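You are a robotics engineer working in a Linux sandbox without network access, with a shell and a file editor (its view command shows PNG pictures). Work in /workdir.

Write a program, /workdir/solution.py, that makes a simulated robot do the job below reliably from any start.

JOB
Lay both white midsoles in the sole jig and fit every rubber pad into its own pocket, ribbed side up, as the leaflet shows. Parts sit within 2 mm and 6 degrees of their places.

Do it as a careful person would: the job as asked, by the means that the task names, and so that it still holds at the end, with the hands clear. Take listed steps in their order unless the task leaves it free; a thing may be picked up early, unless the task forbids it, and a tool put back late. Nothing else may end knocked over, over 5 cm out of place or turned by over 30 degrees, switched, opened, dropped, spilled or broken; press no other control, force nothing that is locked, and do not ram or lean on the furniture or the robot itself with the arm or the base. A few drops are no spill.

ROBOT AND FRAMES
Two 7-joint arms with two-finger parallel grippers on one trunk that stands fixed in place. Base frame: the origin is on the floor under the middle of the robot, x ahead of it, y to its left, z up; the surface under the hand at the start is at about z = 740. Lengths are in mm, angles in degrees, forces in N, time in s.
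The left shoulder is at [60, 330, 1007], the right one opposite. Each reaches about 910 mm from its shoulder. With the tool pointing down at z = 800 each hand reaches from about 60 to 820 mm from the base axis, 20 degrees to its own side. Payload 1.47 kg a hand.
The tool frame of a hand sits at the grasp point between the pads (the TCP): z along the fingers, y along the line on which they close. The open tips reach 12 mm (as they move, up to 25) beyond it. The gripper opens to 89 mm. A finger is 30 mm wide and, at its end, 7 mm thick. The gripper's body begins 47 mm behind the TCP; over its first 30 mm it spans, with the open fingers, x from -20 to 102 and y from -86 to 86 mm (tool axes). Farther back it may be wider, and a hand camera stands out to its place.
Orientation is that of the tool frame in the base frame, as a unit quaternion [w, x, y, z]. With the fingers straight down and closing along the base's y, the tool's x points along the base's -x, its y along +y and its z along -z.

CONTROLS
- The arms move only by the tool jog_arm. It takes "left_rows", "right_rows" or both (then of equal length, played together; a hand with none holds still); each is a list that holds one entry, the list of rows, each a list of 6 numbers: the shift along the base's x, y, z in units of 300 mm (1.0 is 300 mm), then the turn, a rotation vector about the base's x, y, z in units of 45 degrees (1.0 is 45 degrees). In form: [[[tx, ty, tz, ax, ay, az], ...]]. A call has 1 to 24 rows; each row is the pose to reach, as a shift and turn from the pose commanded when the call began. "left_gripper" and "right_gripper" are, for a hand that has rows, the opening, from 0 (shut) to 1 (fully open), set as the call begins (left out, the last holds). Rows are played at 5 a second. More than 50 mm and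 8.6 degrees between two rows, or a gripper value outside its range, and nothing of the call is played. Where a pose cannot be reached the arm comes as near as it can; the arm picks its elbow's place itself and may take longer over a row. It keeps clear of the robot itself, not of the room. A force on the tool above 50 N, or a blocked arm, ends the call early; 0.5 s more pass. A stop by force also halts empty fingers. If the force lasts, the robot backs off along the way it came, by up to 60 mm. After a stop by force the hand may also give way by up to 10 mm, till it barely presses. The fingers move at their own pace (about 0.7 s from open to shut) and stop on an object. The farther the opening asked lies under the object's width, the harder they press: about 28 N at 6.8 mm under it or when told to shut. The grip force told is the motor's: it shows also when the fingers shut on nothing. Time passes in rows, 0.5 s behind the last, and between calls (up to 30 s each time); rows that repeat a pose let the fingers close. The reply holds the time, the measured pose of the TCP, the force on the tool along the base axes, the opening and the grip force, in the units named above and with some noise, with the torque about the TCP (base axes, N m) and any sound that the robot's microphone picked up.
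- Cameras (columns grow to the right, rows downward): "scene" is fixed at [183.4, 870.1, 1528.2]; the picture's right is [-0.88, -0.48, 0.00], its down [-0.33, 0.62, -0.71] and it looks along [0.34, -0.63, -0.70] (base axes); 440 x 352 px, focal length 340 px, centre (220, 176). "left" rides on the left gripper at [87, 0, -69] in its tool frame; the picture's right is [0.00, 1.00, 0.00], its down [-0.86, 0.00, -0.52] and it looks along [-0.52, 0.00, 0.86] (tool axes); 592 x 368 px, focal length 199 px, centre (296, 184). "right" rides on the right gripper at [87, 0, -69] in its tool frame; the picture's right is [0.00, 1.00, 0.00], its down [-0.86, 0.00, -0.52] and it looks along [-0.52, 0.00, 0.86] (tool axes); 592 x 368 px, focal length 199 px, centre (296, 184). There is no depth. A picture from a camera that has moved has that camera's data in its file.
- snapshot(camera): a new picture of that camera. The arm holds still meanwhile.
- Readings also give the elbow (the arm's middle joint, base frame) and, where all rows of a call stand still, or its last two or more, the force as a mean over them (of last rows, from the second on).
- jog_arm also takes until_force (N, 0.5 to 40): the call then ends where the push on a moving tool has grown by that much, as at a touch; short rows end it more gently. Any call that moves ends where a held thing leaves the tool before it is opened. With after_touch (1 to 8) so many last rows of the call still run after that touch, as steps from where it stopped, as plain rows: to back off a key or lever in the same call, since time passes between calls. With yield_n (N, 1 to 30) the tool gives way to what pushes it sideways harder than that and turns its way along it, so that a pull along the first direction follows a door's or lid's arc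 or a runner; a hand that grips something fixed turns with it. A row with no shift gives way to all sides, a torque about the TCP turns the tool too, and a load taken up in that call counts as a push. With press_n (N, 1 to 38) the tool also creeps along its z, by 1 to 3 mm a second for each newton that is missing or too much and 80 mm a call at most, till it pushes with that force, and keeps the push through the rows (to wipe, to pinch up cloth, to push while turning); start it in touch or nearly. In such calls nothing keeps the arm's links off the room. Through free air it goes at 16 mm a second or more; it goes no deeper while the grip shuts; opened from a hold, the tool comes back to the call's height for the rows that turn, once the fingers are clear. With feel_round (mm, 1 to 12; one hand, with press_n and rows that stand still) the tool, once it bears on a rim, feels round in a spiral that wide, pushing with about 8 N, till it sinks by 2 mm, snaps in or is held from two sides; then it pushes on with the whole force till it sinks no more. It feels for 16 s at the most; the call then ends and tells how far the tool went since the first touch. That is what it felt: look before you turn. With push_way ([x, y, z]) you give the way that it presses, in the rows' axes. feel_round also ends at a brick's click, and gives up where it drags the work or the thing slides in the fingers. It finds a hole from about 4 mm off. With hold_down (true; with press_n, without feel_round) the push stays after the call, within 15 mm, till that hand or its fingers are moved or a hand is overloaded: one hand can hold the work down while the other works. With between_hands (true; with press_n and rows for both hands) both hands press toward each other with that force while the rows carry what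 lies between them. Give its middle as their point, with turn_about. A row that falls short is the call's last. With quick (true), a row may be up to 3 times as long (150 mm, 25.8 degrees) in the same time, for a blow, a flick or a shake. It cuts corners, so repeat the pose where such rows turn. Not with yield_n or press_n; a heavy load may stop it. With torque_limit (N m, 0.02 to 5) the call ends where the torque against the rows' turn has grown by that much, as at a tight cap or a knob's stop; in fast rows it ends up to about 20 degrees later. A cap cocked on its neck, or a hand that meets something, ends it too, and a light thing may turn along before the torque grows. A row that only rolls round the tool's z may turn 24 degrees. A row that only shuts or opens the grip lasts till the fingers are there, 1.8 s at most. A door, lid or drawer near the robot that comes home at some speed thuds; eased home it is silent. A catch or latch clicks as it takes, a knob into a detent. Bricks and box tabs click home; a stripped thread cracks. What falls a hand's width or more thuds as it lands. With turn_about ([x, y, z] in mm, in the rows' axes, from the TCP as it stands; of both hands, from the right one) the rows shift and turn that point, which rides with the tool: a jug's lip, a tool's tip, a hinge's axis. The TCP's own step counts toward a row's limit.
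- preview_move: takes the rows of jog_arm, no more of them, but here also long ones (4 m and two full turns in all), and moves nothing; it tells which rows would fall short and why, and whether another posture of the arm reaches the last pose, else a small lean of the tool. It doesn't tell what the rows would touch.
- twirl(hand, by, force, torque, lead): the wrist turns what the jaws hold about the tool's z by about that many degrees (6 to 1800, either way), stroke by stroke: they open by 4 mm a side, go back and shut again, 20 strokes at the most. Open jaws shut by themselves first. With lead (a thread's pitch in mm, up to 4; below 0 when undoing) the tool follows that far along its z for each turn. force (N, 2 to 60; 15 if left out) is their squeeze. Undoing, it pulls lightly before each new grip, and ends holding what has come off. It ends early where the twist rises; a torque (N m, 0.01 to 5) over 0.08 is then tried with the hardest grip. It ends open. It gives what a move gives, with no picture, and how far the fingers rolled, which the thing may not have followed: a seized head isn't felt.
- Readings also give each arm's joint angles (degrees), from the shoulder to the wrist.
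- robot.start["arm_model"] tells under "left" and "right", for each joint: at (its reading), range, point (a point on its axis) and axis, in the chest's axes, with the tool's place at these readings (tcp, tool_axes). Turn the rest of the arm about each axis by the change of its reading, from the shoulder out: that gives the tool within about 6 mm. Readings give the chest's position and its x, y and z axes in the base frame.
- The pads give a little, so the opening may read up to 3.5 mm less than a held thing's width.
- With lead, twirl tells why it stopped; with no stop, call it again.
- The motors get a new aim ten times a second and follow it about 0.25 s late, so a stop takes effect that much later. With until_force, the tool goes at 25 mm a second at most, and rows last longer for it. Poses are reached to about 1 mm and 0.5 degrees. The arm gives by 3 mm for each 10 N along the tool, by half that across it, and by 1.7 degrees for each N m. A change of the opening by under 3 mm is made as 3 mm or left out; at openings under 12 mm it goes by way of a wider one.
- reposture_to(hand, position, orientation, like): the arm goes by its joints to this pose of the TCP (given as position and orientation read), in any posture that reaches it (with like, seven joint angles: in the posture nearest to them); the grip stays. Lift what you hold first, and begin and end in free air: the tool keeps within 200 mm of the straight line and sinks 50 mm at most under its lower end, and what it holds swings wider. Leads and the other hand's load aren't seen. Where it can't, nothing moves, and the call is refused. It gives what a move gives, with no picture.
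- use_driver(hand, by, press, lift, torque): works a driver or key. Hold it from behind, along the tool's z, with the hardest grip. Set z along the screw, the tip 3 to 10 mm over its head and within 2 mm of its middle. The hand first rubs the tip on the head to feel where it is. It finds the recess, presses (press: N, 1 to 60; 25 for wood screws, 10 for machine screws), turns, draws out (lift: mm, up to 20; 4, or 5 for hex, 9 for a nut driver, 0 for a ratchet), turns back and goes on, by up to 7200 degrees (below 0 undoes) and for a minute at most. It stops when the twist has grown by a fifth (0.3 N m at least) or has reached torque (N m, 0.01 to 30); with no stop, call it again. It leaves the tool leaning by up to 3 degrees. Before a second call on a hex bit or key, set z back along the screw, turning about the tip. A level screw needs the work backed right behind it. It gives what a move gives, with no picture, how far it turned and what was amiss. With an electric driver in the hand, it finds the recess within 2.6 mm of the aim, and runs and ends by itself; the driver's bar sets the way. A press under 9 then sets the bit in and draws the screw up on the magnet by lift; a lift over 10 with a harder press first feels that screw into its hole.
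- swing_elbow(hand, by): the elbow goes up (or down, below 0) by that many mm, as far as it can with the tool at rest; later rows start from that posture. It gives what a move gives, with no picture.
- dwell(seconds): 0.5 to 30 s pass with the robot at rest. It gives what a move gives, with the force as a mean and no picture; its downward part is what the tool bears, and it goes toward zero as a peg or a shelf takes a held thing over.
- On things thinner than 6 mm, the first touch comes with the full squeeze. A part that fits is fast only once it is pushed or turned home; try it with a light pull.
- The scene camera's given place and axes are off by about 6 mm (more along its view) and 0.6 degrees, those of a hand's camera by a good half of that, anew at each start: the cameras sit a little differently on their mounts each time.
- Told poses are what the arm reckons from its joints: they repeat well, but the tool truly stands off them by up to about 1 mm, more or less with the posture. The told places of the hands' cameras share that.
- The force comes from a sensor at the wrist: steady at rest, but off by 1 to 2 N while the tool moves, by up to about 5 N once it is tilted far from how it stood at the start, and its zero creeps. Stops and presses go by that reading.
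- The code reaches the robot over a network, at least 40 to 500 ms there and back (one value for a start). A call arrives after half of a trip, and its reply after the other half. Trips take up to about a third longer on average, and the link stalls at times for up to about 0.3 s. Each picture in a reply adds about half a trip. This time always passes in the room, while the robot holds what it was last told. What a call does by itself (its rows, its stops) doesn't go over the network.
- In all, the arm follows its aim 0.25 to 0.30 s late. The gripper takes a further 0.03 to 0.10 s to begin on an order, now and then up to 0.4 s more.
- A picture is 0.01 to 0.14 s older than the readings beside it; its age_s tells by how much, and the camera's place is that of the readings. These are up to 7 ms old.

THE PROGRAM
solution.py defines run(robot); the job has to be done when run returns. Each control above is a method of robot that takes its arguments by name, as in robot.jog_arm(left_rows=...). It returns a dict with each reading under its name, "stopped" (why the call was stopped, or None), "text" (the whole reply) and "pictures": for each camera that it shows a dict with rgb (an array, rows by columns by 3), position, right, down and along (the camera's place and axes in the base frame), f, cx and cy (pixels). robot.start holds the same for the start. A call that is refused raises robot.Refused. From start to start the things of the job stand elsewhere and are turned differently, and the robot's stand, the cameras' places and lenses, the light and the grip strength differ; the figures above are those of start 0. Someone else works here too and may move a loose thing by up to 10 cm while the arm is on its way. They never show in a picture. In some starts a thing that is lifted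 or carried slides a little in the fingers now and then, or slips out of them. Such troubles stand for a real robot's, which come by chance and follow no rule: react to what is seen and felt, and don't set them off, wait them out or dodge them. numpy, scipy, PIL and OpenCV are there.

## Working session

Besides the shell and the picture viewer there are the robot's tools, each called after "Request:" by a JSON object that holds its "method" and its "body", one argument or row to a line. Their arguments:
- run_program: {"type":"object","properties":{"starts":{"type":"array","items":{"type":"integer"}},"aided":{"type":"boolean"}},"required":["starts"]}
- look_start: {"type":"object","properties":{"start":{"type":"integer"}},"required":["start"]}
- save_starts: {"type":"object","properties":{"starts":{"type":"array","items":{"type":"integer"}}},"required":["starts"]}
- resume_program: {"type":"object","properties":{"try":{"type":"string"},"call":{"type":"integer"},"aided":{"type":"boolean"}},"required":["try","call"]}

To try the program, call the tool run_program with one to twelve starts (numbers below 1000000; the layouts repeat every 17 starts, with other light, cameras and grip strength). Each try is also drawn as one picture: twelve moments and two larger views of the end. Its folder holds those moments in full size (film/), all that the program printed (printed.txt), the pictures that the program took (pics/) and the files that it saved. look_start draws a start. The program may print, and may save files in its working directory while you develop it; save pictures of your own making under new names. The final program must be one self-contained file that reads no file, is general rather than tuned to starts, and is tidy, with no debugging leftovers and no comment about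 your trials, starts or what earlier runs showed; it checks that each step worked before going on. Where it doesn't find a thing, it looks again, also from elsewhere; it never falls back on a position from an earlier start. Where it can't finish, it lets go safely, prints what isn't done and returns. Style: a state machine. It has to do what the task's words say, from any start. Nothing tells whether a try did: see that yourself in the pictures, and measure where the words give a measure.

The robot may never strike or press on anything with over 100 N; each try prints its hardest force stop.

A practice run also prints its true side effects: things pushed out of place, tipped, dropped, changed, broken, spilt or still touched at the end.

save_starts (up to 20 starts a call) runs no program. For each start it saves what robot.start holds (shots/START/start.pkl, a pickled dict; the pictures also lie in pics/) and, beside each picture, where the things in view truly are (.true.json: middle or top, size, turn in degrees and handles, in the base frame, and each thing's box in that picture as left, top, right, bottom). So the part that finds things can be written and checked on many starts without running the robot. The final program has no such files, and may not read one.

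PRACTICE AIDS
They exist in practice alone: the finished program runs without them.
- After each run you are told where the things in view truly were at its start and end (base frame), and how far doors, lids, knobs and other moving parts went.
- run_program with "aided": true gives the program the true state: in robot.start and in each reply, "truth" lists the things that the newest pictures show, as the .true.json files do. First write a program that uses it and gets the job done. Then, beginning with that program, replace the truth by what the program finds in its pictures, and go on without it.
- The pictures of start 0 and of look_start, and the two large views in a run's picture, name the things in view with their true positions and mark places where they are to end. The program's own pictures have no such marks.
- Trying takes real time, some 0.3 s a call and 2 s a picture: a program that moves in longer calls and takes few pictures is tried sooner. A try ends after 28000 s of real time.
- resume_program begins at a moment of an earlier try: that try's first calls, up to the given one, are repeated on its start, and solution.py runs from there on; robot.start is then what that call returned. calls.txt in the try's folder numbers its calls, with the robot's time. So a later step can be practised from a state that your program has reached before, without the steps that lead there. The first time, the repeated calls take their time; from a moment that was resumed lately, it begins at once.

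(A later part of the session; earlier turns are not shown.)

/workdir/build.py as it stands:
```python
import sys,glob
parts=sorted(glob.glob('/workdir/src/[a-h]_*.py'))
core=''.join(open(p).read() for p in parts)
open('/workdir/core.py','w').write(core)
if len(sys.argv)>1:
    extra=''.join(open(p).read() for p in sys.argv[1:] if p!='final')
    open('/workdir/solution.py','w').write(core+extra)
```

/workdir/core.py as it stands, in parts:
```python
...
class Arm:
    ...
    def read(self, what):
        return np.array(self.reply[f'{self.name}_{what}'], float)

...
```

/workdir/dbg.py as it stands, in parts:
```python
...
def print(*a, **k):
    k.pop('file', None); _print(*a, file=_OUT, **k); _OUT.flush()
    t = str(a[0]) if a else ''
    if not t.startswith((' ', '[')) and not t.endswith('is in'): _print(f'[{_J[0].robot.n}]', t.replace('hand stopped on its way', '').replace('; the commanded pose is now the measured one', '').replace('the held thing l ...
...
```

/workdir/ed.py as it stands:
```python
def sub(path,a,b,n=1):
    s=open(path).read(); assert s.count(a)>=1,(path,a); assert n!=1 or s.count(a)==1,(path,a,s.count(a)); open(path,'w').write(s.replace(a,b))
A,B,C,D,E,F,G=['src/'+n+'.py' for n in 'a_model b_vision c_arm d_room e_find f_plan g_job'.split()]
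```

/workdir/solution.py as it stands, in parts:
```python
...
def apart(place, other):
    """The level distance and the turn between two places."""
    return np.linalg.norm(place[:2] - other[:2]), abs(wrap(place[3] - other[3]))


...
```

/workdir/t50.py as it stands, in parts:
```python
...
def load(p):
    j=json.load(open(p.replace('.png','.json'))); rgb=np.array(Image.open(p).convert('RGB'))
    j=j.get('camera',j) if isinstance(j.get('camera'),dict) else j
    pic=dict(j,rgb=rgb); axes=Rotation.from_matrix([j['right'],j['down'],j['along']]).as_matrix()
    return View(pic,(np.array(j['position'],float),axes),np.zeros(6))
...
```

```bash
cd /workdir && grep -n "ALIKE" src/*.py | cut -c1-170; sed -n '/^def plan_move/,/^def /p' src/f_plan.py; sed -n '/^class Thing/,/^class /p' src/d_room.py | head -60; sed -n 20,40p src/a_model.py | grep -A3 "'heel'"
```

```text
src/a_model.py:55:SIDES, ALIKE = (1, -1), ('arch', 'heel')
src/d_room.py:40:        self.side = self.side if self.kind in ALIKE else -self.side
src/d_room.py:55:        if thing.kind not in ALIKE:
src/e_find.py:141:    for side in SIDES if kind not in ALIKE else (1,):
src/g_job.py:372:        sides = room.open_sides(thing.kind) if thing.kind not in ALIKE else SIDES
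def plan_move(room, arms, thing):
    """Takes a part straight to its seat if it lies well for that, or else to a place where it does."""
    options = seatings(room, arms, thing)
    if not options:
        return None
    cost, direct = min(((cost + picking_cost(room, thing, plan.hold), plan) for cost, plan in options),
                       key=lambda option: option[0])
    if cost <= options[0][0] + SHIFT_COST:
        return direct
    shape, shifts = thing.shape, []
    depth = SEAT_DEPTHS['sole'] if thing.kind == 'sole' else FIRM_DEPTH
    for pitch in range(0, 56, 5):
        for arm, grip, flip, sign in product(arms, shape.grips, (0, 180), (-1, 1)[:1 + (pitch > 0)]):
            hold = Hold(arm, shape, grip, flip, sign * pitch, depth)
            extra = 0.1 * pitch + (0 if grip is shape.grips[0] else 1 + 0.02 * grip.width + 0.15 * grip.skew)
            shifts.append((extra + picking_cost(room, thing, hold), hold))
        if min(option[0] for option in shifts) < 0.1 * pitch:
            break
    return plan_shift(room, thing, shifts, options[0][1].hold) or (direct if cost < np.inf else None)


class Rescue:
    """Plans how a part that is astray or hemmed in gets onto a free place of the table, and right side up.

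    A pad that lies upside down is stood on edge, and one that stands on edge is tipped over.
    """

    def __init__(self, room, arms, thing):
        self.room, self.arms, self.thing, self.place = room, arms, thing, thing.place
        shape, rim = thing.shape, along_outline(thing.shape.outline, 1.2)[0]
        levels = np.linspace(0, shape.height - RIB_HEIGHT, 5)
        self.walls = to_world(self.place, np.vstack([at_height(rim, z) for z in levels]))
        self.middle = shape.middle(self.place)
        self.sheet = Sheet(self.middle, 110, room.table, 0.5)
        self.relief = cv2.dilate(room.relief(self.sheet, thing), np.ones((7, 7)))

    def plan(self):
        push = self.toppling() if self.thing.kind != 'sole' and 60 < tilt_of(self.place) < 120 else None
        if push:
            return push
        then, limit = None, np.inf
        for cost, hold, load, after in self.quarter_turns() if tilt_of(self.place) > 175 else []:
            if cost < limit and (then is None or self.allows(hold)):
                goal = shifting_goal(self.room, self.thing, hold, load, after)
                if goal is not None and self.allows(hold):
                    return Plan(hold, goal, None)
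                if goal is not None:
                    then, limit = hold, cost + SHIFT_COST
        holds = []
        for pitch in (*PITCHES, -32, 32, -42, -52):
            if min((cost for cost, _ in holds), default=np.inf) > 1 + 0.15 * abs(pitch):
                holds += [(cost + 0.15 * abs(pitch), hold) for cost, hold in self.holds(range(0, 180, 6), pitch)
                          if self.allows(hold)]
        return plan_shift(self.room, self.thing, holds, then)

    def allows(self, hold):
        return workable(self.room, hold.arm, hold.pose(self.place), hold.opening, spare=3)

    def holds(self, lines, pitch):
        """The holds that close along these lines, each as deep as the things around allow: (cost, hold)."""
        for line, offset in product(lines, (0, -6, 6, -12, 12)):
            across, along = turned(self.walls[:, :2] - self.middle[:2], -line).T
            across = across[np.abs(along - offset) < 18]
            if np.ptp(across) > FULL_OPENING - 8:
                continue
            point = self.middle[:2] + turned([(across.min() + across.max()) / 2, offset], line)
            grip = Grip(turned(point - self.place[:2], -self.place[3]), line - self.place[3], np.ptp(across), 0.0)
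            for flip in (0, 180):
                hold = Hold(self.arms[0], self.thing.shape, grip, flip, pitch, min(np.ptp(self.walls[:, 2]) + 2, 22))
                fingers = np.vstack([finger_points(grip.width), finger_points(hold.opening)])
                for _ in range(2):
                    points = hold.pose(self.place).world(fingers)
                    lack = max(0.0, (self.sheet.values(self.relief, points) + 0.8 - points[:, 2]).max())
                    hold = hold._replace(depth=max(hold.depth - lack, 0.5))
                cost = self.flaw(hold) + 2.0 * self.thing.failures(grip)
                if cost < 25:
                    for arm in self.arms:
                        yield cost + 0.002 * np.linalg.norm(point - arm.shoulder[:2]), hold._replace(arm=arm)

    def flaw(self, hold):
        """How poor a hold is: shallow, on slanting walls, on spots that do not face each other, or off centre."""
        pose, width = hold.pose(self.place), hold.grip.width
        x, y, z = ((self.walls - pose.xyz) @ pose.axes - (0, 0, tip_length(width))).T
        between, near = (np.abs(x) < 13) & (z < -1.5), (np.abs(x) < 21) & (z < 4)
        if between.sum() < 10:
            return np.inf
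        spots = [np.column_stack([x, z])[between & (way > way[between].max() - 0.8)] for way in (y, -y)]
        skew = bearing((np.ptp(y[between]), cdist(*spots).min()))
        bite = min(-spot[:, 1].min() for spot in spots)
        off_centre = abs(np.vstack(spots)[:, 0].mean() - x.mean())
        return 0.2 * skew + np.ptp(y[near]) - np.ptp(y[between]) + max(0.0, 7 - bite) + 0.05 * off_centre

    def toppling(self):
        """A push with the shut fingers high up on the ribbed face, if there is room for it."""
        room, ribs = self.room, bearing(attitude(self.place)[:, 2])
        sheet, bare = room.bare_table(self.thing)
        if sheet.values(bare, self.middle[None])[0] < 38:
            return None
        z = room.table + tip_length(0) + max(PAD_HEIGHT + 2.5, 0.7 * np.ptp(self.walls[:, 2]))
        for arm, turn in product(sorted(self.arms, key=lambda arm: abs(arm.shoulder[1] - self.middle[1])), (90, -90)):
            begin = arm.unwound(upright(np.r_[self.middle[:2] + 25 * heading(ribs), z], ribs + turn))
            end = begin.moved(*-33 * heading(ribs))
            if all(workable(room, arm, pose, 0, spare=3) for pose in (begin, end)):
                return Push(arm, begin, end)
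        return None

    def quarter_turns(self):
        """Ways to stand a pad on edge, the best first: (cost, hold, load, place after)."""
        shape, found = self.thing.shape, []
        line = bearing(attitude(self.place)[:, :2] @ heading(shape.grips[0].line + 90))
        for pitch, then in QUARTER_TURNS.items():
            for cost, hold in self.holds([line], pitch):
                pose = hold.pose(self.place)
                load, rolled = Load(shape, self.place, pose), pose._replace(lean=then * heading(pose.yaw))
                after, walls = load.place(rolled), rolled.world((self.walls - pose.xyz) @ pose.axes)
                base = walls[walls[:, 2] < walls[:, 2].min() + 1, :2] @ heading(line)
                fall = max(0.0, walls[:, 2].min() - rolled.xyz[2] + rolled.overhang(hold.grip.width))
                cost += 0.4 * fall + 0.3 * max(0.0, 18 - np.ptp(base)) + 4 * self.thing.tried_pitches.count(pitch)
                found.append((cost, hold, load, after))
        return sorted(found, key=lambda option: option[0])
class Thing:
    """A loose part. Until a pad has been seen from near, only its kind and rough position are known.

    One that has fallen is astray: it may lie tilted, upside down or on top of something.
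    """

    def __init__(self, kind, place, side=None, score=1.0):
        self.kind, self.place, self.origin, self.side, self.score = kind, place, place, side, score
        self.astray, self.failed_lines, self.tried_pitches = False, [], []

    @property
    def shape(self):
        return shape_of(self.kind, self.side or 1)

    @property
    def solid(self):
        if self.side is None:
            ring = self.shape.radius * np.array([heading(-angle) for angle in range(0, 360, 30)])
            return self.place[:3] + np.vstack([at_height(ring, 0), at_height(ring, self.shape.height)])
        return self.shape.solid(self.place)

    def is_like(self, other):
        return self.kind == other.kind and apart(self.place, other.place)[0] < 25

    def failures(self, grip):
        """How often a grip much like this one has failed."""
        return sum(abs(wrap(2 * (grip.line - line))) < 20 for line in self.failed_lines)

    def read_as_overturned(self):
        """A part has the same outline as its mirror image turned upside down."""
        self.place = self.shape.place_around(self.shape.middle(self.place), attitude(self.place) * (-1, 1, -1))
        self.side = self.side if self.kind in ALIKE else -self.side


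class Room:
    'heel': [(-9.89, -98.91), (-20.07, -89.35), (-23.66, -71.84), (-22.62, -52.44), (19.23, -52.45),
             (20.18, -71.82), (16.63, -89.36), (6.47, -99.02)],
    'outer': [(-31.05, 11.21), (-34.96, 26.84), (-35.16, 39.15), (-3.29, 46.93), (-3.25, 18.14)],
    'inner': [(0.88, 19.21), (0.8, 48.11), (34.72, 56.49), (34.05, 41.78), (29.35, 26.34)],
--
GROOVE_AT = {'arch': -2.15, 'heel': -58.45, 'outer': 38.4, 'inner': 46.95, 'toe': 93.15, 'flex': 69.85}
GROOVE_PITCH = 6.0
# Colour as a share of the table's.
COLOURS = {'arch': (0.25, 0.39, 0.71), 'heel': (0.21, 0.21, 0.21), 'outer': (0.52, 0.525, 0.545),
```

```bash
cd /workdir && for s in 043_start128 0*_start9 0*_start26 0*_start111; do for d in runs/$s; do [ -f $d/full.txt ] && { echo $d; grep -m1 "choose table" $d/full.txt | grep -o "('heel', [0-9.]*, \[[^]]*\])" | tr '\n' ' '; echo; }; done; done 2>/dev/null | tail -20
```

```text
runs/043_start128
('heel', 1.9, [382.0, -53.0]) ('heel', 0.5, [919.0, -377.0]) 
runs/018_start9
('heel', 1.9, [383.0, -54.0]) ('heel', 0.7, [586.0, 477.0]) 
runs/028_start26
('heel', 1.8, [381.0, -53.0]) ('heel', 0.6, [916.0, -369.0]) 
runs/035_start111
('heel', 1.9, [384.0, -54.0]) ('heel', 0.6, [586.0, 476.0]) 
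```

```bash
cd /workdir && sed -n 43,66p src/d_room.py; sed -n '/def choose/,/def locate_sole/p' src/g_job.py
```

```text
class Room:
    """What is known of the table and the things on it."""

    def __init__(self):
        self.table, self.jig, self.middle, self.leaflet = 740.0, None, None, None
        self.loose, self.lookalikes, self.soles, self.fitted, self.blocked_spots = [], [], {}, set(), []

    def open_sides(self, kind):
        return [side for side in SIDES if (kind, side) not in self.fitted]

    def own_side(self, thing):
        """The side that a part belongs to. Of two pads that are alike, the left one goes to the left midsole."""
        if thing.kind not in ALIKE:
            return thing.side
        twin = next((other.origin for other in self.loose if other.kind == thing.kind and other is not thing), self.jig)
        return self.open_sides(thing.kind)[0 if thing.origin[1] > twin[1] else -1]

    def seat(self, kind, side):
        """The place where a part belongs."""
        if kind == 'sole':
            return shifted(self.jig, shape_of(kind, side).seat, JIG_HEIGHT)
        return shifted(self.soles[side], shape_of(kind, side).seat, SOLE_HEIGHT - POCKET_DEPTH)

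    def hide_fitted(self, view, kinds, but=None):
    def choose(self):
        """Takes the next part in the leaflet's order."""
        if self.survey_due:
            return self.survey
        kind = next((kind for kind in ORDER if self.room.open_sides(kind)), None)
        if kind is None:
            return self.gauge_sole if self.uncentred else self.inspect
        things = [thing for thing in self.room.loose if thing.kind == kind]
        if not things:
            return self.survey
        self.count('goes at one kind of part', kind)
        last = self.thing.place if self.thing else self.room.jig
        self.thing = min(things, key=lambda thing: apart(thing.place, last)[0])
        return self.search if self.thing.astray else self.locate

    def locate(self):
        """Looks at the part from near by and plans its move."""
        thing, before = self.thing, self.thing.place
        if not (self.locate_sole() if thing.kind == 'sole' else self.locate_pad()):
            self.decoys.append(thing)
            raise self.look_again(f'no {thing.kind} where one was expected')
        if apart(thing.place, before)[0] > 12:
            thing.failed_lines.clear()
        self.plan = plan_move(self.room, self.arms, thing)
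        if self.plan is None or finger_room(self.room, thing, self.plan.hold) < 0.5:
            way_out = Rescue(self.room, self.arms, thing).plan()
            if way_out:
                self.plan = way_out
                return self.rescue
        if self.plan is None:
            raise self.look_again(f'no way to take the {thing.kind}')
        return self.gauge_bed if thing.kind == 'sole' and self.plan.side else self.approach

    def locate_sole(self):
```

```bash
cd /workdir && cat > e1.py <<'E'
from ed import *
sub(G,'''"""Takes the next part in the leaflet's order."""''','''"""Takes the next part in the leaflet's order: of a pair, first one that is in doubt, or else the nearer."""''')
sub(G,"key=lambda thing: apart(thing.place, last)[0])","key=lambda thing: (thing.score > 1, apart(thing.place, last)[0]))")
E
python e1.py && python build.py final && cp solution.py bak/final_046.py && awk 'length>120{print FILENAME": "FNR}' solution.py; python -c "import solution"
```

```text
(no output)
```

Request:
{"method": "run_program", "body": {
  "starts": [2053,2054,2055,2056,2057,2058,2059,2060,2066]
}}

```text
start 2053: the program ran to its end; ended at 871 s after 451 calls; force stops 0; side effects: none; picture: runs/046_start2053/film.png
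truly, at the start (base frame, mm): sole jig middle [640.0, 10.0, 753.0], turned -90.0 degrees; midsole middle [546.0, 212.0, 749.0], turned -84.0 degrees; heel pad middle [769.0, 383.0, 745.0], turned -51.0 degrees; arch plate middle [580.0, 338.0, 745.0], turned 75.0 degrees; inner ball pad middle [903.0, -229.0, 745.0], turned -131.0 degrees; outer ball pad middle [476.0, 5.0, 745.0], turned 94.0 degrees; flex pad middle [734.0, -290.0, 745.0], turned 22.0 degrees; toe pad middle [582.0, 429.0, 745.0], turned -134.0 degrees; midsole middle [611.0, -184.0, 749.0], turned -87.0 degrees; heel pad middle [847.0, -368.0, 745.0], turned -169.0 degrees; arch plate middle [559.0, -268.0, 745.0], turned -67.0 degrees; inner ball pad middle [891.0, 371.0, 745.0], turned -25.0 degrees; outer ball pad middle [437.0, -357.0, 745.0], turned 147.0 degrees; flex pad middle [503.0, 353.0, 745.0], turned 118.0 degrees; toe pad middle [574.0, -346.0, 745.0], turned -153.0 degrees
truly, at the end (base frame, mm): sole jig middle [640.0, 10.0, 753.0], turned -90.0 degrees; midsole middle [642.0, 64.0, 761.0], turned -90.0 degrees; heel pad middle [566.0, 66.0, 770.0], turned -90.0 degrees; arch plate middle [623.0, 70.0, 770.0], turned -90.0 degrees; inner ball pad middle [680.0, 46.0, 770.0], turned -90.0 degrees; outer ball pad middle [671.0, 83.0, 770.0], turned -90.0 degrees; flex pad middle [703.0, 64.0, 770.0], turned -90.0 degrees; toe pad middle [727.0, 64.0, 770.0], turned -91.0 degrees; midsole middle [642.0, -44.0, 761.0], turned -90.0 degrees; heel pad middle [566.0, -46.0, 770.0], turned -90.0 degrees; arch plate middle [623.0, -50.0, 770.0], turned -90.0 degrees; inner ball pad middle [679.0, -26.0, 770.0], turned -90.0 degrees; outer ball pad middle [671.0, -64.0, 770.0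], turned -90.0 degrees; flex pad middle [703.0, -45.0, 770.0], turned -89.0 degrees; toe pad middle [727.0, -44.0, 770.0], turned -90.0 degrees
sole -1 is in
sole +1 is in
arch +1 is in
arch -1 is in
heel -1 is in
heel +1 is in
outer +1 is in
outer -1 is in
inner -1 is in
inner +1 is in
toe -1 is in
toe +1 is in
flex -1 is in
flex +1 is in
All parts are in their places.

start 2054: the program ran to its end; ended at 989 s after 507 calls; force stops 0; side effects: none; picture: runs/046_start2054/film.png
truly, at the start (base frame, mm): sole jig middle [590.0, 60.0, 753.0], turned -90.0 degrees; midsole middle [607.0, 269.0, 749.0], turned -89.0 degrees; heel pad middle [571.0, 476.0, 745.0], turned 179.0 degrees; arch plate middle [878.0, 301.0, 745.0], turned -31.0 degrees; inner ball pad middle [674.0, -223.0, 745.0], turned -81.0 degrees; outer ball pad middle [582.0, 409.0, 745.0], turned 29.0 degrees; flex pad middle [570.0, -296.0, 745.0], turned 11.0 degrees; toe pad middle [321.0, 209.0, 745.0], turned 101.0 degrees; midsole middle [599.0, -138.0, 749.0], turned -93.0 degrees; heel pad middle [461.0, -343.0, 745.0], turned 93.0 degrees; arch plate middle [506.0, -236.0, 745.0], turned -89.0 degrees; inner ball pad middle [484.0, 362.0, 745.0], turned 119.0 degrees; outer ball pad middle [449.0, -160.0, 745.0], turned -37.0 degrees; flex pad middle [872.0, 370.0, 745.0], turned -20.0 degrees; toe pad middle [329.0, -25.0, 745.0], turned 131.0 degrees
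truly, at the end (base frame, mm): sole jig middle [590.0, 60.0, 753.0], turned -90.0 degrees; midsole middle [592.0, 114.0, 761.0], turned -90.0 degrees; heel pad middle [515.0, 116.0, 770.0], turned -89.0 degrees; arch plate middle [572.0, 119.0, 770.0], turned -89.0 degrees; inner ball pad middle [629.0, 96.0, 770.0], turned -90.0 degrees; outer ball pad middle [620.0, 133.0, 770.0], turned -90.0 degrees; flex pad middle [652.0, 115.0, 770.0], turned -90.0 degrees; toe pad middle [676.0, 114.0, 770.0], turned -90.0 degrees; midsole middle [592.0, 6.0, 761.0], turned -90.0 degrees; heel pad middle [516.0, 4.0, 770.0], turned -90.0 degrees; arch plate middle [573.0, 0.0, 770.0], turned -90.0 degrees; inner ball pad middle [629.0, 23.0, 770.0], turned -90.0 degrees; outer ball pad middle [621.0, -14.0, 770.0], turned -90.0 degrees; flex pad middle [653.0, 5.0, 770.0], turned -90.0 degrees; toe pad middle [676.0, 6.0, 770.0], turned -90.0 degrees
sole -1 is in
sole +1 is in
aim: the arch has slid in the fingers
arch +1 is in
arch -1 is in
heel -1 is in
heel +1 is in
insert: the outer does not go into its seat
outer +1 is in
outer -1 is in
inner +1 is in
aim: the inner has slid in the fingers
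inner -1 is in
toe -1 is in
toe +1 is in
flex +1 is in
flex -1 is in
All parts are in their places.

start 2055: the program ran to its end; ended at 709 s after 398 calls; force stops 0; side effects: none; picture: runs/046_start2055/film.png
truly, at the start (base frame, mm): sole jig middle [590.0, 60.0, 753.0], turned -90.0 degrees; midsole middle [557.0, 248.0, 749.0], turned -95.0 degrees; heel pad middle [648.0, 354.0, 745.0], turned 38.0 degrees; arch plate middle [342.0, 341.0, 745.0], turned 69.0 degrees; inner ball pad middle [599.0, -240.0, 745.0], turned -62.0 degrees; outer ball pad middle [665.0, 456.0, 745.0], turned 64.0 degrees; flex pad middle [649.0, -315.0, 745.0], turned 14.0 degrees; toe pad middle [514.0, 357.0, 745.0], turned 40.0 degrees; midsole middle [598.0, -136.0, 749.0], turned -82.0 degrees; heel pad middle [805.0, -278.0, 745.0], turned -45.0 degrees; arch plate middle [503.0, -228.0, 745.0], turned -75.0 degrees; inner ball pad middle [720.0, 392.0, 745.0], turned -152.0 degrees; outer ball pad middle [459.0, -326.0, 745.0], turned 24.0 degrees; flex pad middle [540.0, 438.0, 745.0], turned 91.0 degrees; toe pad middle [358.0, -15.0, 745.0], turned -8.0 degrees
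truly, at the end (base frame, mm): sole jig middle [590.0, 60.0, 753.0], turned -90.0 degrees; midsole middle [592.0, 115.0, 761.0], turned -90.0 degrees; heel pad middle [515.0, 116.0, 770.0], turned -90.0 degrees; arch plate middle [572.0, 121.0, 770.0], turned -90.0 degrees; inner ball pad middle [629.0, 96.0, 770.0], turned -91.0 degrees; outer ball pad middle [620.0, 134.0, 770.0], turned -91.0 degrees; flex pad middle [652.0, 114.0, 770.0], turned -90.0 degrees; toe pad middle [676.0, 114.0, 770.0], turned -90.0 degrees; midsole middle [592.0, 6.0, 761.0], turned -90.0 degrees; heel pad middle [515.0, 4.0, 770.0], turned -90.0 degrees; arch plate middle [572.0, 0.0, 770.0], turned -90.0 degrees; inner ball pad middle [629.0, 23.0, 770.0], turned -90.0 degrees; outer ball pad middle [620.0, -13.0, 770.0], turned -90.0 degrees; flex pad middle [653.0, 6.0, 770.0], turned -90.0 degrees; toe pad middle [676.0, 7.0, 770.0], turned -90.0 degrees
sole +1 is in
sole -1 is in
arch -1 is in
arch +1 is in
heel +1 is in
heel -1 is in
outer -1 is in
outer +1 is in
inner -1 is in
inner +1 is in
toe -1 is in
toe +1 is in
flex -1 is in
flex +1 is in
All parts are in their places.

start 2056: the program ran to its end; ended at 967 s after 450 calls; force stops 0; side effects: none; picture: runs/046_start2056/film.png
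truly, at the start (base frame, mm): sole jig middle [590.0, 60.0, 753.0], turned -90.0 degrees; midsole middle [580.0, 253.0, 749.0], turned -92.0 degrees; heel pad middle [588.0, 436.0, 745.0], turned 133.0 degrees; arch plate middle [481.0, 372.0, 745.0], turned 122.0 degrees; inner ball pad middle [682.0, -243.0, 745.0], turned 102.0 degrees; outer ball pad middle [439.0, 268.0, 745.0], turned 82.0 degrees; flex pad middle [500.0, -269.0, 745.0], turned 41.0 degrees; toe pad middle [810.0, 387.0, 745.0], turned 11.0 degrees; midsole middle [616.0, -120.0, 749.0], turned -94.0 degrees; heel pad middle [387.0, -153.0, 745.0], turned 69.0 degrees; arch plate middle [392.0, -221.0, 745.0], turned -115.0 degrees; inner ball pad middle [709.0, 389.0, 745.0], turned 86.0 degrees; outer ball pad middle [756.0, -270.0, 745.0], turned 23.0 degrees; flex pad middle [379.0, 484.0, 745.0], turned -146.0 degrees; toe pad middle [843.0, -177.0, 745.0], turned 172.0 degrees; leaflet middle [866.0, 87.0, 873.0], turned -97.0 degrees
truly, at the end (base frame, mm): sole jig middle [590.0, 60.0, 753.0], turned -90.0 degrees; midsole middle [592.0, 114.0, 761.0], turned -90.0 degrees; heel pad middle [516.0, 116.0, 770.0], turned -91.0 degrees; arch plate middle [573.0, 119.0, 770.0], turned -89.0 degrees; inner ball pad middle [629.0, 96.0, 770.0], turned -90.0 degrees; outer ball pad middle [621.0, 133.0, 770.0], turned -90.0 degrees; flex pad middle [653.0, 114.0, 770.0], turned -90.0 degrees; toe pad middle [676.0, 114.0, 770.0], turned -90.0 degrees; midsole middle [592.0, 5.0, 761.0], turned -90.0 degrees; heel pad middle [516.0, 4.0, 770.0], turned -90.0 degrees; arch plate middle [573.0, 0.0, 770.0], turned -90.0 degrees; inner ball pad middle [630.0, 24.0, 770.0], turned -90.0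 degrees; outer ball pad middle [621.0, -14.0, 770.0], turned -89.0 degrees; flex pad middle [652.0, 5.0, 770.0], turned -90.0 degrees; toe pad middle [676.0, 6.0, 770.0], turned -90.0 degrees; leaflet middle [866.0, 87.0, 873.0], turned -97.0 degrees
sole -1 is in
sole +1 is in
arch +1 is in
arch -1 is in
heel -1 is in
heel +1 is in
outer +1 is in
outer -1 is in
inner +1 is in
inner -1 is in
toe +1 is in
approach: the toe is no longer where it was
locate: no toe where one was expected
toe -1 is in
flex -1 is in
flex +1 is in
All parts are in their places.

start 2057: the program ran to its end; ended at 890 s after 478 calls; force stops 0; side effects: none; picture: runs/046_start2057/film.png
truly, at the start (base frame, mm): sole jig middle [590.0, 160.0, 753.0], turned -90.0 degrees; midsole middle [596.0, 399.0, 749.0], turned -91.0 degrees; heel pad middle [743.0, 335.0, 745.0], turned 177.0 degrees; arch plate middle [451.0, 467.0, 745.0], turned -98.0 degrees; inner ball pad middle [855.0, -191.0, 745.0], turned -113.0 degrees; outer ball pad middle [522.0, 590.0, 745.0], turned 97.0 degrees; flex pad middle [681.0, -231.0, 745.0], turned 11.0 degrees; toe pad middle [536.0, 523.0, 745.0], turned -37.0 degrees; midsole middle [615.0, -32.0, 749.0], turned -97.0 degrees; heel pad middle [706.0, -142.0, 745.0], turned -112.0 degrees; arch plate middle [457.0, -59.0, 745.0], turned -91.0 degrees; inner ball pad middle [750.0, 405.0, 745.0], turned 122.0 degrees; outer ball pad middle [778.0, -110.0, 745.0], turned 101.0 degrees; flex pad middle [322.0, 522.0, 745.0], turned 160.0 degrees; toe pad middle [485.0, -160.0, 745.0], turned 137.0 degrees; leaflet middle [888.0, 164.0, 873.0], turned -89.0 degrees
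truly, at the end (base frame, mm): sole jig middle [590.0, 160.0, 753.0], turned -90.0 degrees; midsole middle [593.0, 214.0, 761.0], turned -90.0 degrees; heel pad middle [517.0, 215.0, 770.0], turned -90.0 degrees; arch plate middle [574.0, 219.0, 770.0], turned -90.0 degrees; inner ball pad middle [630.0, 196.0, 770.0], turned -91.0 degrees; outer ball pad middle [621.0, 232.0, 770.0], turned -90.0 degrees; flex pad middle [654.0, 214.0, 770.0], turned -90.0 degrees; toe pad middle [677.0, 213.0, 770.0], turned -91.0 degrees; midsole middle [592.0, 106.0, 761.0], turned -90.0 degrees; heel pad middle [516.0, 104.0, 770.0], turned -90.0 degrees; arch plate middle [573.0, 100.0, 770.0], turned -89.0 degrees; inner ball pad middle [629.0, 124.0, 770.0], turned -90.0 degrees; outer ball pad middle [621.0, 87.0, 770.0], turned -90.0 degrees; flex pad middle [653.0, 105.0, 770.0], turned -90.0 degrees; toe pad middle [676.0, 107.0, 770.0], turned -89.0 degrees; leaflet middle [888.0, 164.0, 873.0], turned -89.0 degrees
sole -1 is in
sole +1 is in
arch +1 is in
arch -1 is in
heel -1 is in
heel +1 is in
outer +1 is in
carry: the right hand stopped on its way (stopped in row 13 (right hand): the held thing left the tool; the commanded pose is now the measured one)
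outer -1 is in
inner +1 is in
inner -1 is in
toe +1 is in
toe -1 is in
carry: the left hand stopped on its way (stopped in row 11 (left hand): the held thing left the tool; the commanded pose is now the measured one)
flex -1 is in
flex +1 is in
All parts are in their places.

start 2058: the program ran to its end; ended at 986 s after 527 calls; force stops 0; side effects: none; picture: runs/046_start2058/film.png
truly, at the start (base frame, mm): sole jig middle [590.0, 10.0, 753.0], turned -90.0 degrees; midsole middle [562.0, 200.0, 749.0], turned -79.0 degrees; heel pad middle [715.0, 206.0, 745.0], turned -13.0 degrees; arch plate middle [702.0, 308.0, 745.0], turned 170.0 degrees; inner ball pad middle [619.0, -333.0, 745.0], turned -120.0 degrees; outer ball pad middle [597.0, 344.0, 745.0], turned 62.0 degrees; flex pad middle [704.0, -361.0, 745.0], turned 23.0 degrees; toe pad middle [363.0, 187.0, 745.0], turned 69.0 degrees; midsole middle [611.0, -176.0, 749.0], turned -95.0 degrees; heel pad middle [765.0, -276.0, 745.0], turned 96.0 degrees; arch plate middle [550.0, -283.0, 745.0], turned -58.0 degrees; inner ball pad middle [442.0, 354.0, 745.0], turned -91.0 degrees; outer ball pad middle [755.0, -11.0, 745.0], turned 160.0 degrees; flex pad middle [768.0, 319.0, 745.0], turned -79.0 degrees; toe pad middle [889.0, -348.0, 745.0], turned 83.0 degrees
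truly, at the end (base frame, mm): sole jig middle [590.0, 10.0, 753.0], turned -90.0 degrees; midsole middle [592.0, 64.0, 761.0], turned -90.0 degrees; heel pad middle [515.0, 66.0, 770.0], turned -90.0 degrees; arch plate middle [572.0, 70.0, 770.0], turned -90.0 degrees; inner ball pad middle [629.0, 46.0, 770.0], turned -90.0 degrees; outer ball pad middle [620.0, 83.0, 770.0], turned -91.0 degrees; flex pad middle [652.0, 64.0, 770.0], turned -90.0 degrees; toe pad middle [676.0, 63.0, 770.0], turned -90.0 degrees; midsole middle [591.0, -44.0, 761.0], turned -90.0 degrees; heel pad middle [515.0, -46.0, 770.0], turned -90.0 degrees; arch plate middle [572.0, -50.0, 770.0], turned -90.0 degrees; inner ball pad middle [628.0, -26.0, 770.0], turned -89.0 degrees; outer ball pad middle [620.0, -63.0, 770.0], turned -90.0 degrees; flex pad middle [651.0, -44.0, 770.0], turned -90.0 degrees; toe pad middle [675.0, -44.0, 770.0], turned -90.0 degrees
sole -1 is in
sole +1 is in
arch +1 is in
arch -1 is in
heel -1 is in
heel +1 is in
outer +1 is in
outer -1 is in
inner +1 is in
aim: the inner has slid in the fingers
inner -1 is in
toe -1 is in
aim: the toe has slid in the fingers
toe +1 is in
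carry: the left hand stopped on its way (stopped in row 14 (left hand): the held thing left the tool; the commanded pose is now the measured one)
check: the flex does not lie in its seat
flex -1 is in
flex +1 is in
All parts are in their places.

start 2059: the program ran to its end; ended at 791 s after 441 calls; force stops 0; side effects: none; picture: runs/046_start2059/film.png
truly, at the start (base frame, mm): sole jig middle [590.0, 110.0, 753.0], turned -90.0 degrees; midsole middle [590.0, 302.0, 749.0], turned -93.0 degrees; heel pad middle [636.0, 399.0, 745.0], turned 22.0 degrees; arch plate middle [522.0, 514.0, 745.0], turned -96.0 degrees; inner ball pad middle [380.0, 127.0, 745.0], turned 28.0 degrees; outer ball pad middle [743.0, 338.0, 745.0], turned -128.0 degrees; flex pad middle [563.0, -281.0, 745.0], turned -7.0 degrees; toe pad middle [600.0, 543.0, 745.0], turned 37.0 degrees; midsole middle [478.0, -93.0, 749.0], turned -89.0 degrees; heel pad middle [409.0, -247.0, 745.0], turned -34.0 degrees; arch plate middle [635.0, -132.0, 745.0], turned -57.0 degrees; inner ball pad middle [750.0, 424.0, 745.0], turned 42.0 degrees; outer ball pad middle [757.0, -161.0, 745.0], turned 38.0 degrees; flex pad middle [327.0, 282.0, 745.0], turned 147.0 degrees; toe pad middle [893.0, -174.0, 745.0], turned -143.0 degrees
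truly, at the end (base frame, mm): sole jig middle [590.0, 110.0, 753.0], turned -90.0 degrees; midsole middle [593.0, 164.0, 761.0], turned -90.0 degrees; heel pad middle [518.0, 166.0, 770.0], turned -90.0 degrees; arch plate middle [574.0, 169.0, 770.0], turned -90.0 degrees; inner ball pad middle [631.0, 145.0, 770.0], turned -90.0 degrees; outer ball pad middle [622.0, 182.0, 770.0], turned -90.0 degrees; flex pad middle [654.0, 164.0, 770.0], turned -90.0 degrees; toe pad middle [677.0, 163.0, 770.0], turned -90.0 degrees; midsole middle [592.0, 56.0, 761.0], turned -90.0 degrees; heel pad middle [515.0, 54.0, 770.0], turned -89.0 degrees; arch plate middle [572.0, 50.0, 770.0], turned -90.0 degrees; inner ball pad middle [629.0, 74.0, 770.0], turned -89.0 degrees; outer ball pad middle [620.0, 36.0, 770.0], turned -89.0 degrees; flex pad middle [653.0, 55.0, 770.0], turned -90.0 degrees; toe pad middle [676.0, 56.0, 770.0], turned -90.0 degrees
sole +1 is in
sole -1 is in
arch -1 is in
arch +1 is in
heel +1 is in
heel -1 is in
outer -1 is in
carry: the left hand stopped on its way (stopped in row 6 (left hand): the held thing left the tool; the commanded pose is now the measured one)
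outer +1 is in
locate: no inner where one was expected
inner -1 is in
inner +1 is in
toe +1 is in
toe -1 is in
flex +1 is in
flex -1 is in
All parts are in their places.

start 2060: the program ran to its end; ended at 852 s after 439 calls; force stops 0; side effects: none; picture: runs/046_start2060/film.png
truly, at the start (base frame, mm): sole jig middle [590.0, 160.0, 753.0], turned -90.0 degrees; midsole middle [608.0, 340.0, 749.0], turned -94.0 degrees; heel pad middle [595.0, 474.0, 745.0], turned 156.0 degrees; arch plate middle [489.0, 475.0, 745.0], turned 17.0 degrees; inner ball pad middle [812.0, -92.0, 745.0], turned 128.0 degrees; outer ball pad middle [355.0, 389.0, 745.0], turned 25.0 degrees; flex pad middle [710.0, -132.0, 745.0], turned 2.0 degrees; toe pad middle [613.0, 601.0, 745.0], turned 69.0 degrees; midsole middle [497.0, -30.0, 749.0], turned -86.0 degrees; heel pad middle [713.0, -208.0, 745.0], turned -59.0 degrees; arch plate middle [494.0, -136.0, 745.0], turned -95.0 degrees; inner ball pad middle [448.0, 589.0, 745.0], turned -67.0 degrees; outer ball pad middle [425.0, -147.0, 745.0], turned 134.0 degrees; flex pad middle [785.0, 516.0, 745.0], turned 152.0 degrees; toe pad middle [608.0, -170.0, 745.0], turned -93.0 degrees; leaflet middle [856.0, 182.0, 873.0], turned -86.0 degrees
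truly, at the end (base frame, mm): sole jig middle [590.0, 160.0, 753.0], turned -90.0 degrees; midsole middle [592.0, 215.0, 761.0], turned -90.0 degrees; heel pad middle [515.0, 216.0, 770.0], turned -90.0 degrees; arch plate middle [572.0, 220.0, 770.0], turned -89.0 degrees; inner ball pad middle [630.0, 197.0, 770.0], turned -90.0 degrees; outer ball pad middle [621.0, 234.0, 770.0], turned -90.0 degrees; flex pad middle [652.0, 215.0, 770.0], turned -90.0 degrees; toe pad middle [676.0, 214.0, 770.0], turned -90.0 degrees; midsole middle [591.0, 106.0, 761.0], turned -90.0 degrees; heel pad middle [515.0, 105.0, 770.0], turned -90.0 degrees; arch plate middle [572.0, 100.0, 770.0], turned -91.0 degrees; inner ball pad middle [629.0, 123.0, 770.0], turned -90.0 degrees; outer ball pad middle [620.0, 87.0, 770.0], turned -90.0 degrees; flex pad middle [652.0, 106.0, 770.0], turned -89.0 degrees; toe pad middle [676.0, 107.0, 770.0], turned -89.0 degrees; leaflet middle [856.0, 182.0, 873.0], turned -86.0 degrees
sole +1 is in
sole -1 is in
arch -1 is in
arch +1 is in
heel +1 is in
heel -1 is in
outer -1 is in
outer +1 is in
inner -1 is in
inner +1 is in
toe -1 is in
toe +1 is in
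flex -1 is in
flex +1 is in
All parts are in their places.

start 2066: the program ran to its end; ended at 945 s after 512 calls; force stops 1, the hardest at 50 N; side effects: none; picture: runs/046_start2066/film.png
truly, at the start (base frame, mm): sole jig middle [590.0, -40.0, 753.0], turned -90.0 degrees; midsole middle [500.0, 165.0, 749.0], turned -89.0 degrees; heel pad middle [382.0, -54.0, 745.0], turned 137.0 degrees; arch plate middle [751.0, 392.0, 745.0], turned 56.0 degrees; inner ball pad middle [620.0, -305.0, 745.0], turned 174.0 degrees; outer ball pad middle [449.0, 308.0, 745.0], turned 49.0 degrees; flex pad middle [537.0, -397.0, 745.0], turned 38.0 degrees; toe pad middle [522.0, 274.0, 745.0], turned 104.0 degrees; midsole middle [586.0, -222.0, 749.0], turned -89.0 degrees; heel pad middle [920.0, -377.0, 745.0], turned 115.0 degrees; arch plate middle [433.0, -241.0, 745.0], turned -78.0 degrees; inner ball pad middle [640.0, 267.0, 745.0], turned -155.0 degrees; outer ball pad middle [801.0, -308.0, 745.0], turned -163.0 degrees; flex pad middle [381.0, 58.0, 745.0], turned 136.0 degrees; toe pad middle [407.0, -171.0, 745.0], turned -64.0 degrees; heel lift middle [500.0, 478.0, 743.0], turned -88.0 degrees
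truly, at the end (base frame, mm): sole jig middle [590.0, -40.0, 753.0], turned -90.0 degrees; midsole middle [592.0, 14.0, 761.0], turned -90.0 degrees; heel pad middle [516.0, 16.0, 770.0], turned -90.0 degrees; arch plate middle [572.0, 19.0, 770.0], turned -90.0 degrees; inner ball pad middle [630.0, -4.0, 770.0], turned -90.0 degrees; outer ball pad middle [621.0, 33.0, 770.0], turned -91.0 degrees; flex pad middle [653.0, 15.0, 770.0], turned -90.0 degrees; toe pad middle [676.0, 13.0, 770.0], turned -91.0 degrees; midsole middle [592.0, -95.0, 761.0], turned -90.0 degrees; heel pad middle [515.0, -97.0, 770.0], turned -90.0 degrees; arch plate middle [572.0, -100.0, 770.0], turned -90.0 degrees; inner ball pad middle [630.0, -77.0, 770.0], turned -90.0 degrees; outer ball pad middle [621.0, -114.0, 770.0], turned -90.0 degrees; flex pad middle [652.0, -95.0, 770.0], turned -90.0 degrees; toe pad middle [676.0, -95.0, 770.0], turned -90.0 degrees; heel lift middle [500.0, 478.0, 743.0], turned -88.0 degrees
carry: the right hand stopped on its way (stopped in row 7 (right hand): the held thing left the tool; the commanded pose is now the measured one)
rescue: the sole is not between the fingers as it should be
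sole -1 is in
sole +1 is in
arch +1 is in
carry: the left hand stopped on its way (stopped in row 9 (left hand): the held thing left the tool; the commanded pose is now the measured one)
check: the arch does not lie in its seat
arch -1 is in
insert: the left hand stopped on its way (stopped in row 3 (left hand): the held thing left the tool; the commanded pose is now the measured one)
heel -1 is in
heel +1 is in
outer +1 is in
outer -1 is in
inner +1 is in
inner -1 is in
carry: the left hand stopped on its way (stopped in row 16 (left hand): the held thing left the tool; the commanded pose is now the measured one)
toe +1 is in
toe -1 is in
flex -1 is in
flex +1 is in
All parts are in their places.
```

```bash
cd /workdir && ls runs/046_start2066 runs/046_start2066/film; grep -v -E "jog_arm$|snapshot$" runs/046_start2066/calls.txt | head -30; sed -n 55,125p runs/046_start2066/calls.txt | awk '{printf "%s:%s:%s ", $1,$2,substr($4,1,3)}'; echo; for s in 2059 2057; do for f in $(ls runs/046_start$s/pics/*.json | tail -8); do python -c "
import json,sys,numpy as np; j=json.load(open('$f')); print('$f'[-16:], np.round(j['position']), np.round(j['along'],2))"; done; done
```

```text
runs/046_start2066:
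calls.txt
film
film.png
pics
printed.txt
solution.py

runs/046_start2066/film:
00_0s.png
01_44s.png
02_74s.png
03_123s.png
04_166s.png
05_236s.png
06_292s.png
07_415s.png
08_516s.png
09_710s.png
10_834s.png
11_945s.png
4 4.9 s swing_elbow
6 9.1 s reposture_to
36 69.2 s reposture_to
49 104.5 s swing_elbow
54 118.1 s reposture_to
86 183.9 s swing_elbow
152 296.3 s swing_elbow
238 463.8 s swing_elbow
242 474.0 s reposture_to
272 532.5 s reposture_to
291 560.3 s swing_elbow
363 678.9 s swing_elbow
484 885.7 s swing_elbow
507 927.2 s reposture_to
55:123.3:jog 56:123.4:sna 57:125.9:jog 58:126.0:sna 59:127.2:jog 60:131.2:jog 61:132.2:jog 62:133.6:jog 63:133.7:sna 64:135.0:jog 65:137.1:jog 66:138.3:jog 67:139.3:jog 68:142.0:jog 69:142.1:sna 70:145.7:jog 71:145.8:sna 72:150.5:jog 73:152.7:jog 74:152.8:sna 75:166.1:jog 76:170.5:jog 77:172.0:jog 78:173.8:jog 79:174.9:jog 80:175.9:jog 81:177.7:jog 82:177.8:sna 83:181.5:jog 84:181.6:sna 85:182.9:jog 86:183.9:swi 87:188.6:jog 88:190.8:jog 89:190.9:sna 90:200.6:jog 91:200.7:sna 92:204.1:jog 93:204.2:sna 94:206.7:jog 95:206.7:sna 96:208.0:jog 97:212.1:jog 98:213.1:jog 99:214.8:jog 100:214.8:sna 101:216.1:jog 102:218.2:jog 103:218.3:sna 104:219.6:jog 105:222.9:jog 106:224.3:jog 107:225.3:jog 108:226.4:jog 109:226.4:sna 110:229.8:jog 111:229.8:sna 112:235.5:jog 113:236.5:jog 114:240.7:jog 115:240.8:sna 116:243.9:jog 117:244.0:sna 118:245.3:jog 119:249.4:jog 120:250.4:jog 121:251.8:jog 122:251.9:sna 123:253.2:jog 124:255.6:jog 125:255.7:sna 
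s/457_right.json [387. 217. 841.] [-0.36  0.38 -0.85]
s/460_right.json [675. 140. 887.] [-0.12 -0.51 -0.85]
s/469_right.json [675. 140. 894.] [-0.12 -0.5  -0.85]
s/471_right.json [ 589.  188. 1001.] [ 0.29 -0.34 -0.89]
s/475_right.json [ 597.   31. 1000.] [-0.05  0.51 -0.86]
s/481_right.json [ 595.   30. 1001.] [-0.05  0.52 -0.85]
s/483_right.json [647. 176. 921.] [-0.5  -0.12 -0.86]
s/485_right.json [647.  60. 920.] [-0.52 -0.05 -0.85]
cs/490_left.json [675. 131. 887.] [-0.13  0.49 -0.86]
cs/499_left.json [675. 131. 894.] [-0.13  0.5  -0.86]
cs/502_left.json [ 596.  239. 1000.] [-0.11 -0.5  -0.86]
cs/505_left.json [ 596.   81. 1000.] [-0.06  0.51 -0.86]
cs/512_left.json [ 595.   81. 1000.] [-0.06  0.51 -0.86]
cs/514_left.json [607. 162. 920.] [-0.15  0.49 -0.86]
cs/516_left.json [607. 162. 920.] [-0.15  0.49 -0.86]
cs/521_left.json [597.  52. 920.] [-0.06  0.51 -0.86]
```

View /workdir/runs/046_start2066/film.png

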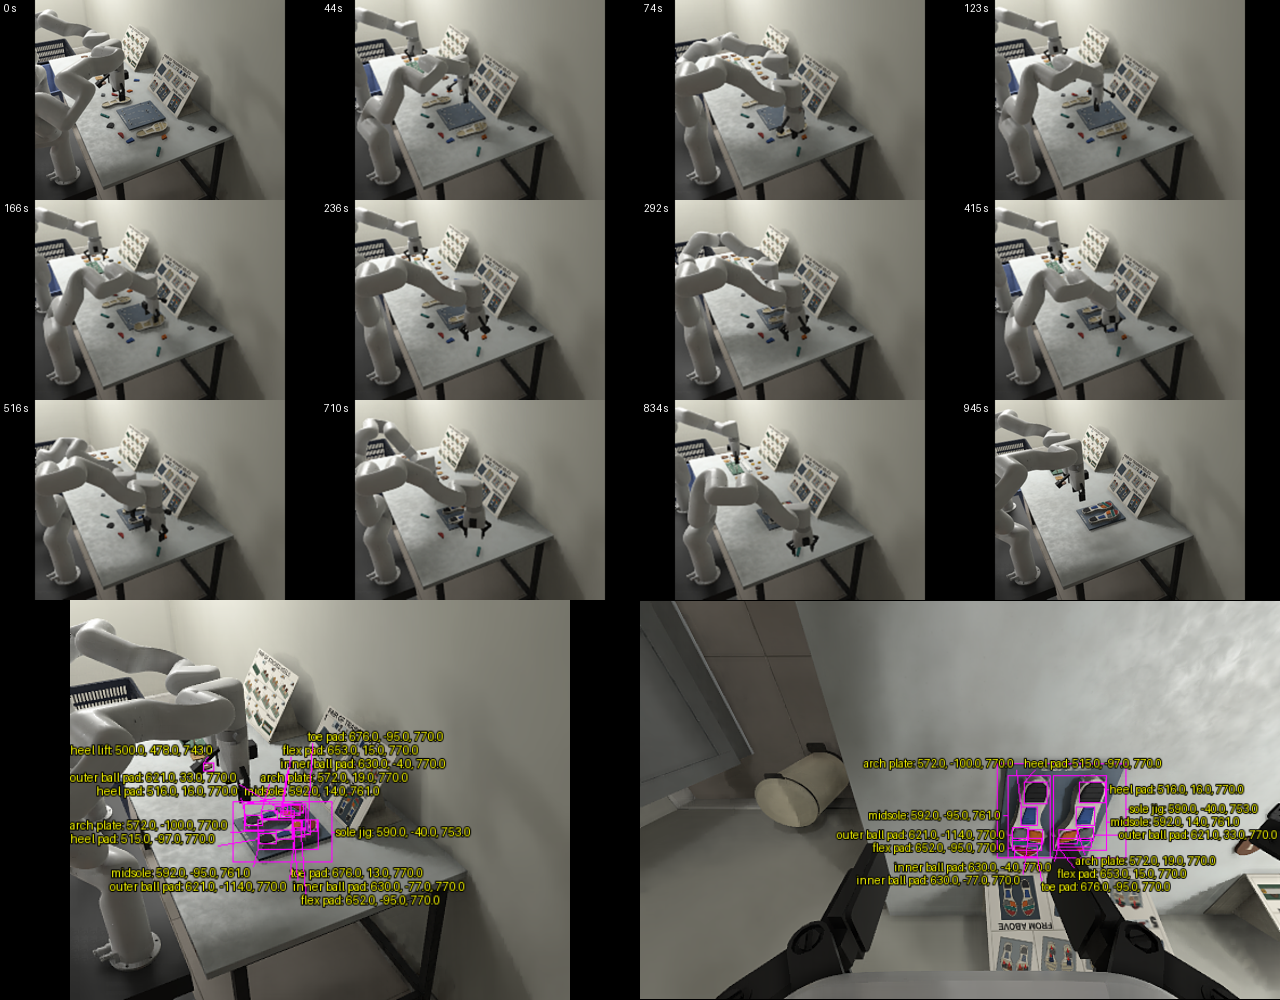

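```bash
cd /workdir && cat > t71.py <<'E'
import glob,re,sys,numpy as np
np.set_printoptions(precision=2,suppress=True)
R=[];N=[];F=[]
for p in sorted(sum([glob.glob(f'runs/{a}_*/full.txt') for a in sys.argv[1:]],[])):
    side=0; last=None; n=0
    for m in re.finditer(r'\] (centre|choose) CREEP (\[.*\)\])',open(p).read()):
        v=np.array(eval(m.group(2))[side][1])
        if last is not None and np.abs(v-last).max()>0: R.append(np.r_[-last,v-last])
        last=v; n+=1
        if m.group(1)=='choose': side=1-side; last=None; N.append(n-1); n=0; F.append(v)
R=np.array(R); c,a=R[:,:3],R[:,3:]; L=np.linalg.norm(c[:,:2],axis=1); u=c[:,:2]/L[:,None]
short=L-(a[:,:2]*u).sum(1)
for lo,hi in ((0,0.6),(0.6,0.9),(0.9,1.3),(1.3,1.8),(1.8,3)):
    k=(L>=lo)&(L<hi)
    if k.any(): print(lo,hi,k.sum(),'short',short[k].mean().round(2),short[k].std().round(2),'res',(a-c)[k].mean(0),(a-c)[k].std(0))
print('yaw gain',np.polyfit(c[:,2],a[:,2],1)); print('slides',np.bincount(N)); F=np.array(F); print('final',F.mean(0),F.std(0),np.abs(F).max(0))
E
python t71.py 042 043 044; python build.py dbg.py
```

```text
0 0.6 9 short 0.12 0.29 res [-0.07  0.18 -0.12] [0.2  0.26 0.25]
0.6 0.9 14 short 0.33 0.33 res [ 0.14  0.2  -0.09] [0.41 0.19 0.15]
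0.9 1.3 7 short 0.37 0.17 res [ 0.21  0.31 -0.23] [0.3  0.19 0.18]
1.3 1.8 16 short 0.62 0.53 res [0.18 0.55 0.04] [0.35 0.51 0.24]
1.8 3 18 short 0.64 0.28 res [ 0.1   0.61 -0.08] [0.27 0.26 0.22]
yaw gain [ 0.63 -0.06]
slides [ 3 15 12  3  5]
final [ 0.07  0.27 -0.07] [0.24 0.32 0.17] [0.69 1.44 0.42]
```

Request:
{"method": "run_program", "body": {
  "starts": [2066],
  "aided": true
}}

```text
start 2066: the program ran to its end; ended at 987 s after 527 calls; force stops 0; side effects: none; picture: runs/047_start2066/film.png
truly, at the start (base frame, mm): sole jig middle [590.0, -40.0, 753.0], turned -90.0 degrees; midsole middle [500.0, 165.0, 749.0], turned -89.0 degrees; heel pad middle [382.0, -54.0, 745.0], turned 137.0 degrees; arch plate middle [751.0, 392.0, 745.0], turned 56.0 degrees; inner ball pad middle [620.0, -305.0, 745.0], turned 174.0 degrees; outer ball pad middle [449.0, 308.0, 745.0], turned 49.0 degrees; flex pad middle [537.0, -397.0, 745.0], turned 38.0 degrees; toe pad middle [522.0, 274.0, 745.0], turned 104.0 degrees; midsole middle [586.0, -222.0, 749.0], turned -89.0 degrees; heel pad middle [920.0, -377.0, 745.0], turned 115.0 degrees; arch plate middle [433.0, -241.0, 745.0], turned -78.0 degrees; inner ball pad middle [640.0, 267.0, 745.0], turned -155.0 degrees; outer ball pad middle [801.0, -308.0, 745.0], turned -163.0 degrees; flex pad middle [381.0, 58.0, 745.0], turned 136.0 degrees; toe pad middle [407.0, -171.0, 745.0], turned -64.0 degrees; heel lift middle [500.0, 478.0, 743.0], turned -88.0 degrees
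truly, at the end (base frame, mm): sole jig middle [536.0, -8.0, 753.0], turned -90.0 degrees; midsole middle [537.0, 47.0, 761.0], turned -90.0 degrees; heel pad middle [461.0, 48.0, 770.0], turned -90.0 degrees; arch plate middle [518.0, 53.0, 770.0], turned -89.0 degrees; inner ball pad middle [575.0, 29.0, 770.0], turned -90.0 degrees; outer ball pad middle [566.0, 65.0, 770.0], turned -90.0 degrees; flex pad middle [598.0, 47.0, 770.0], turned -90.0 degrees; toe pad middle [622.0, 46.0, 770.0], turned -90.0 degrees; midsole middle [538.0, -62.0, 761.0], turned -90.0 degrees; heel pad middle [462.0, -64.0, 770.0], turned -89.0 degrees; arch plate middle [519.0, -68.0, 770.0], turned -89.0 degrees; inner ball pad middle [575.0, -44.0, 770.0], turned -90.0 degrees; outer ball pad middle [567.0, -81.0, 770.0], turned -90.0 degrees; flex pad middle [599.0, -62.0, 770.0], turned -89.0 degrees; toe pad middle [623.0, -61.0, 770.0], turned -89.0 degrees; heel lift middle [500.0, 478.0, 743.0], turned -88.0 degrees
[55] gauge_bed: the jig is no longer where it was
[92] carry: the right  (stopped in row 8 (right hand): SLIP)
[101] found sole True astray True at [535.0, -63.0, 768.0] tilt 4 in 9s; truth
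[117] found sole True astray False at [581.0, -196.0, 749.0] tilt 0 in 7s; truth
[285] carry: the left  (stopped in row 12 (left hand): SLIP)
[294] found outer True astray False at [497.0, 205.0, 745.0] tilt 0 in 2s; truth
[407] aim: the toe has slid in the fingers
[446] carry: the right  (stopped in row 16 (right hand): SLIP)
[455] found flex True astray False at [562.0, -221.0, 745.0] tilt 0 in 3s; truth
[527] All parts are in their places.
```

```bash
cd /workdir && d=$(ls -d runs/* | tail -1); grep -n -B10 -A6 "50 N" $d/full.txt | cut -c1-210 | head -50
```

```text
(no output)
```

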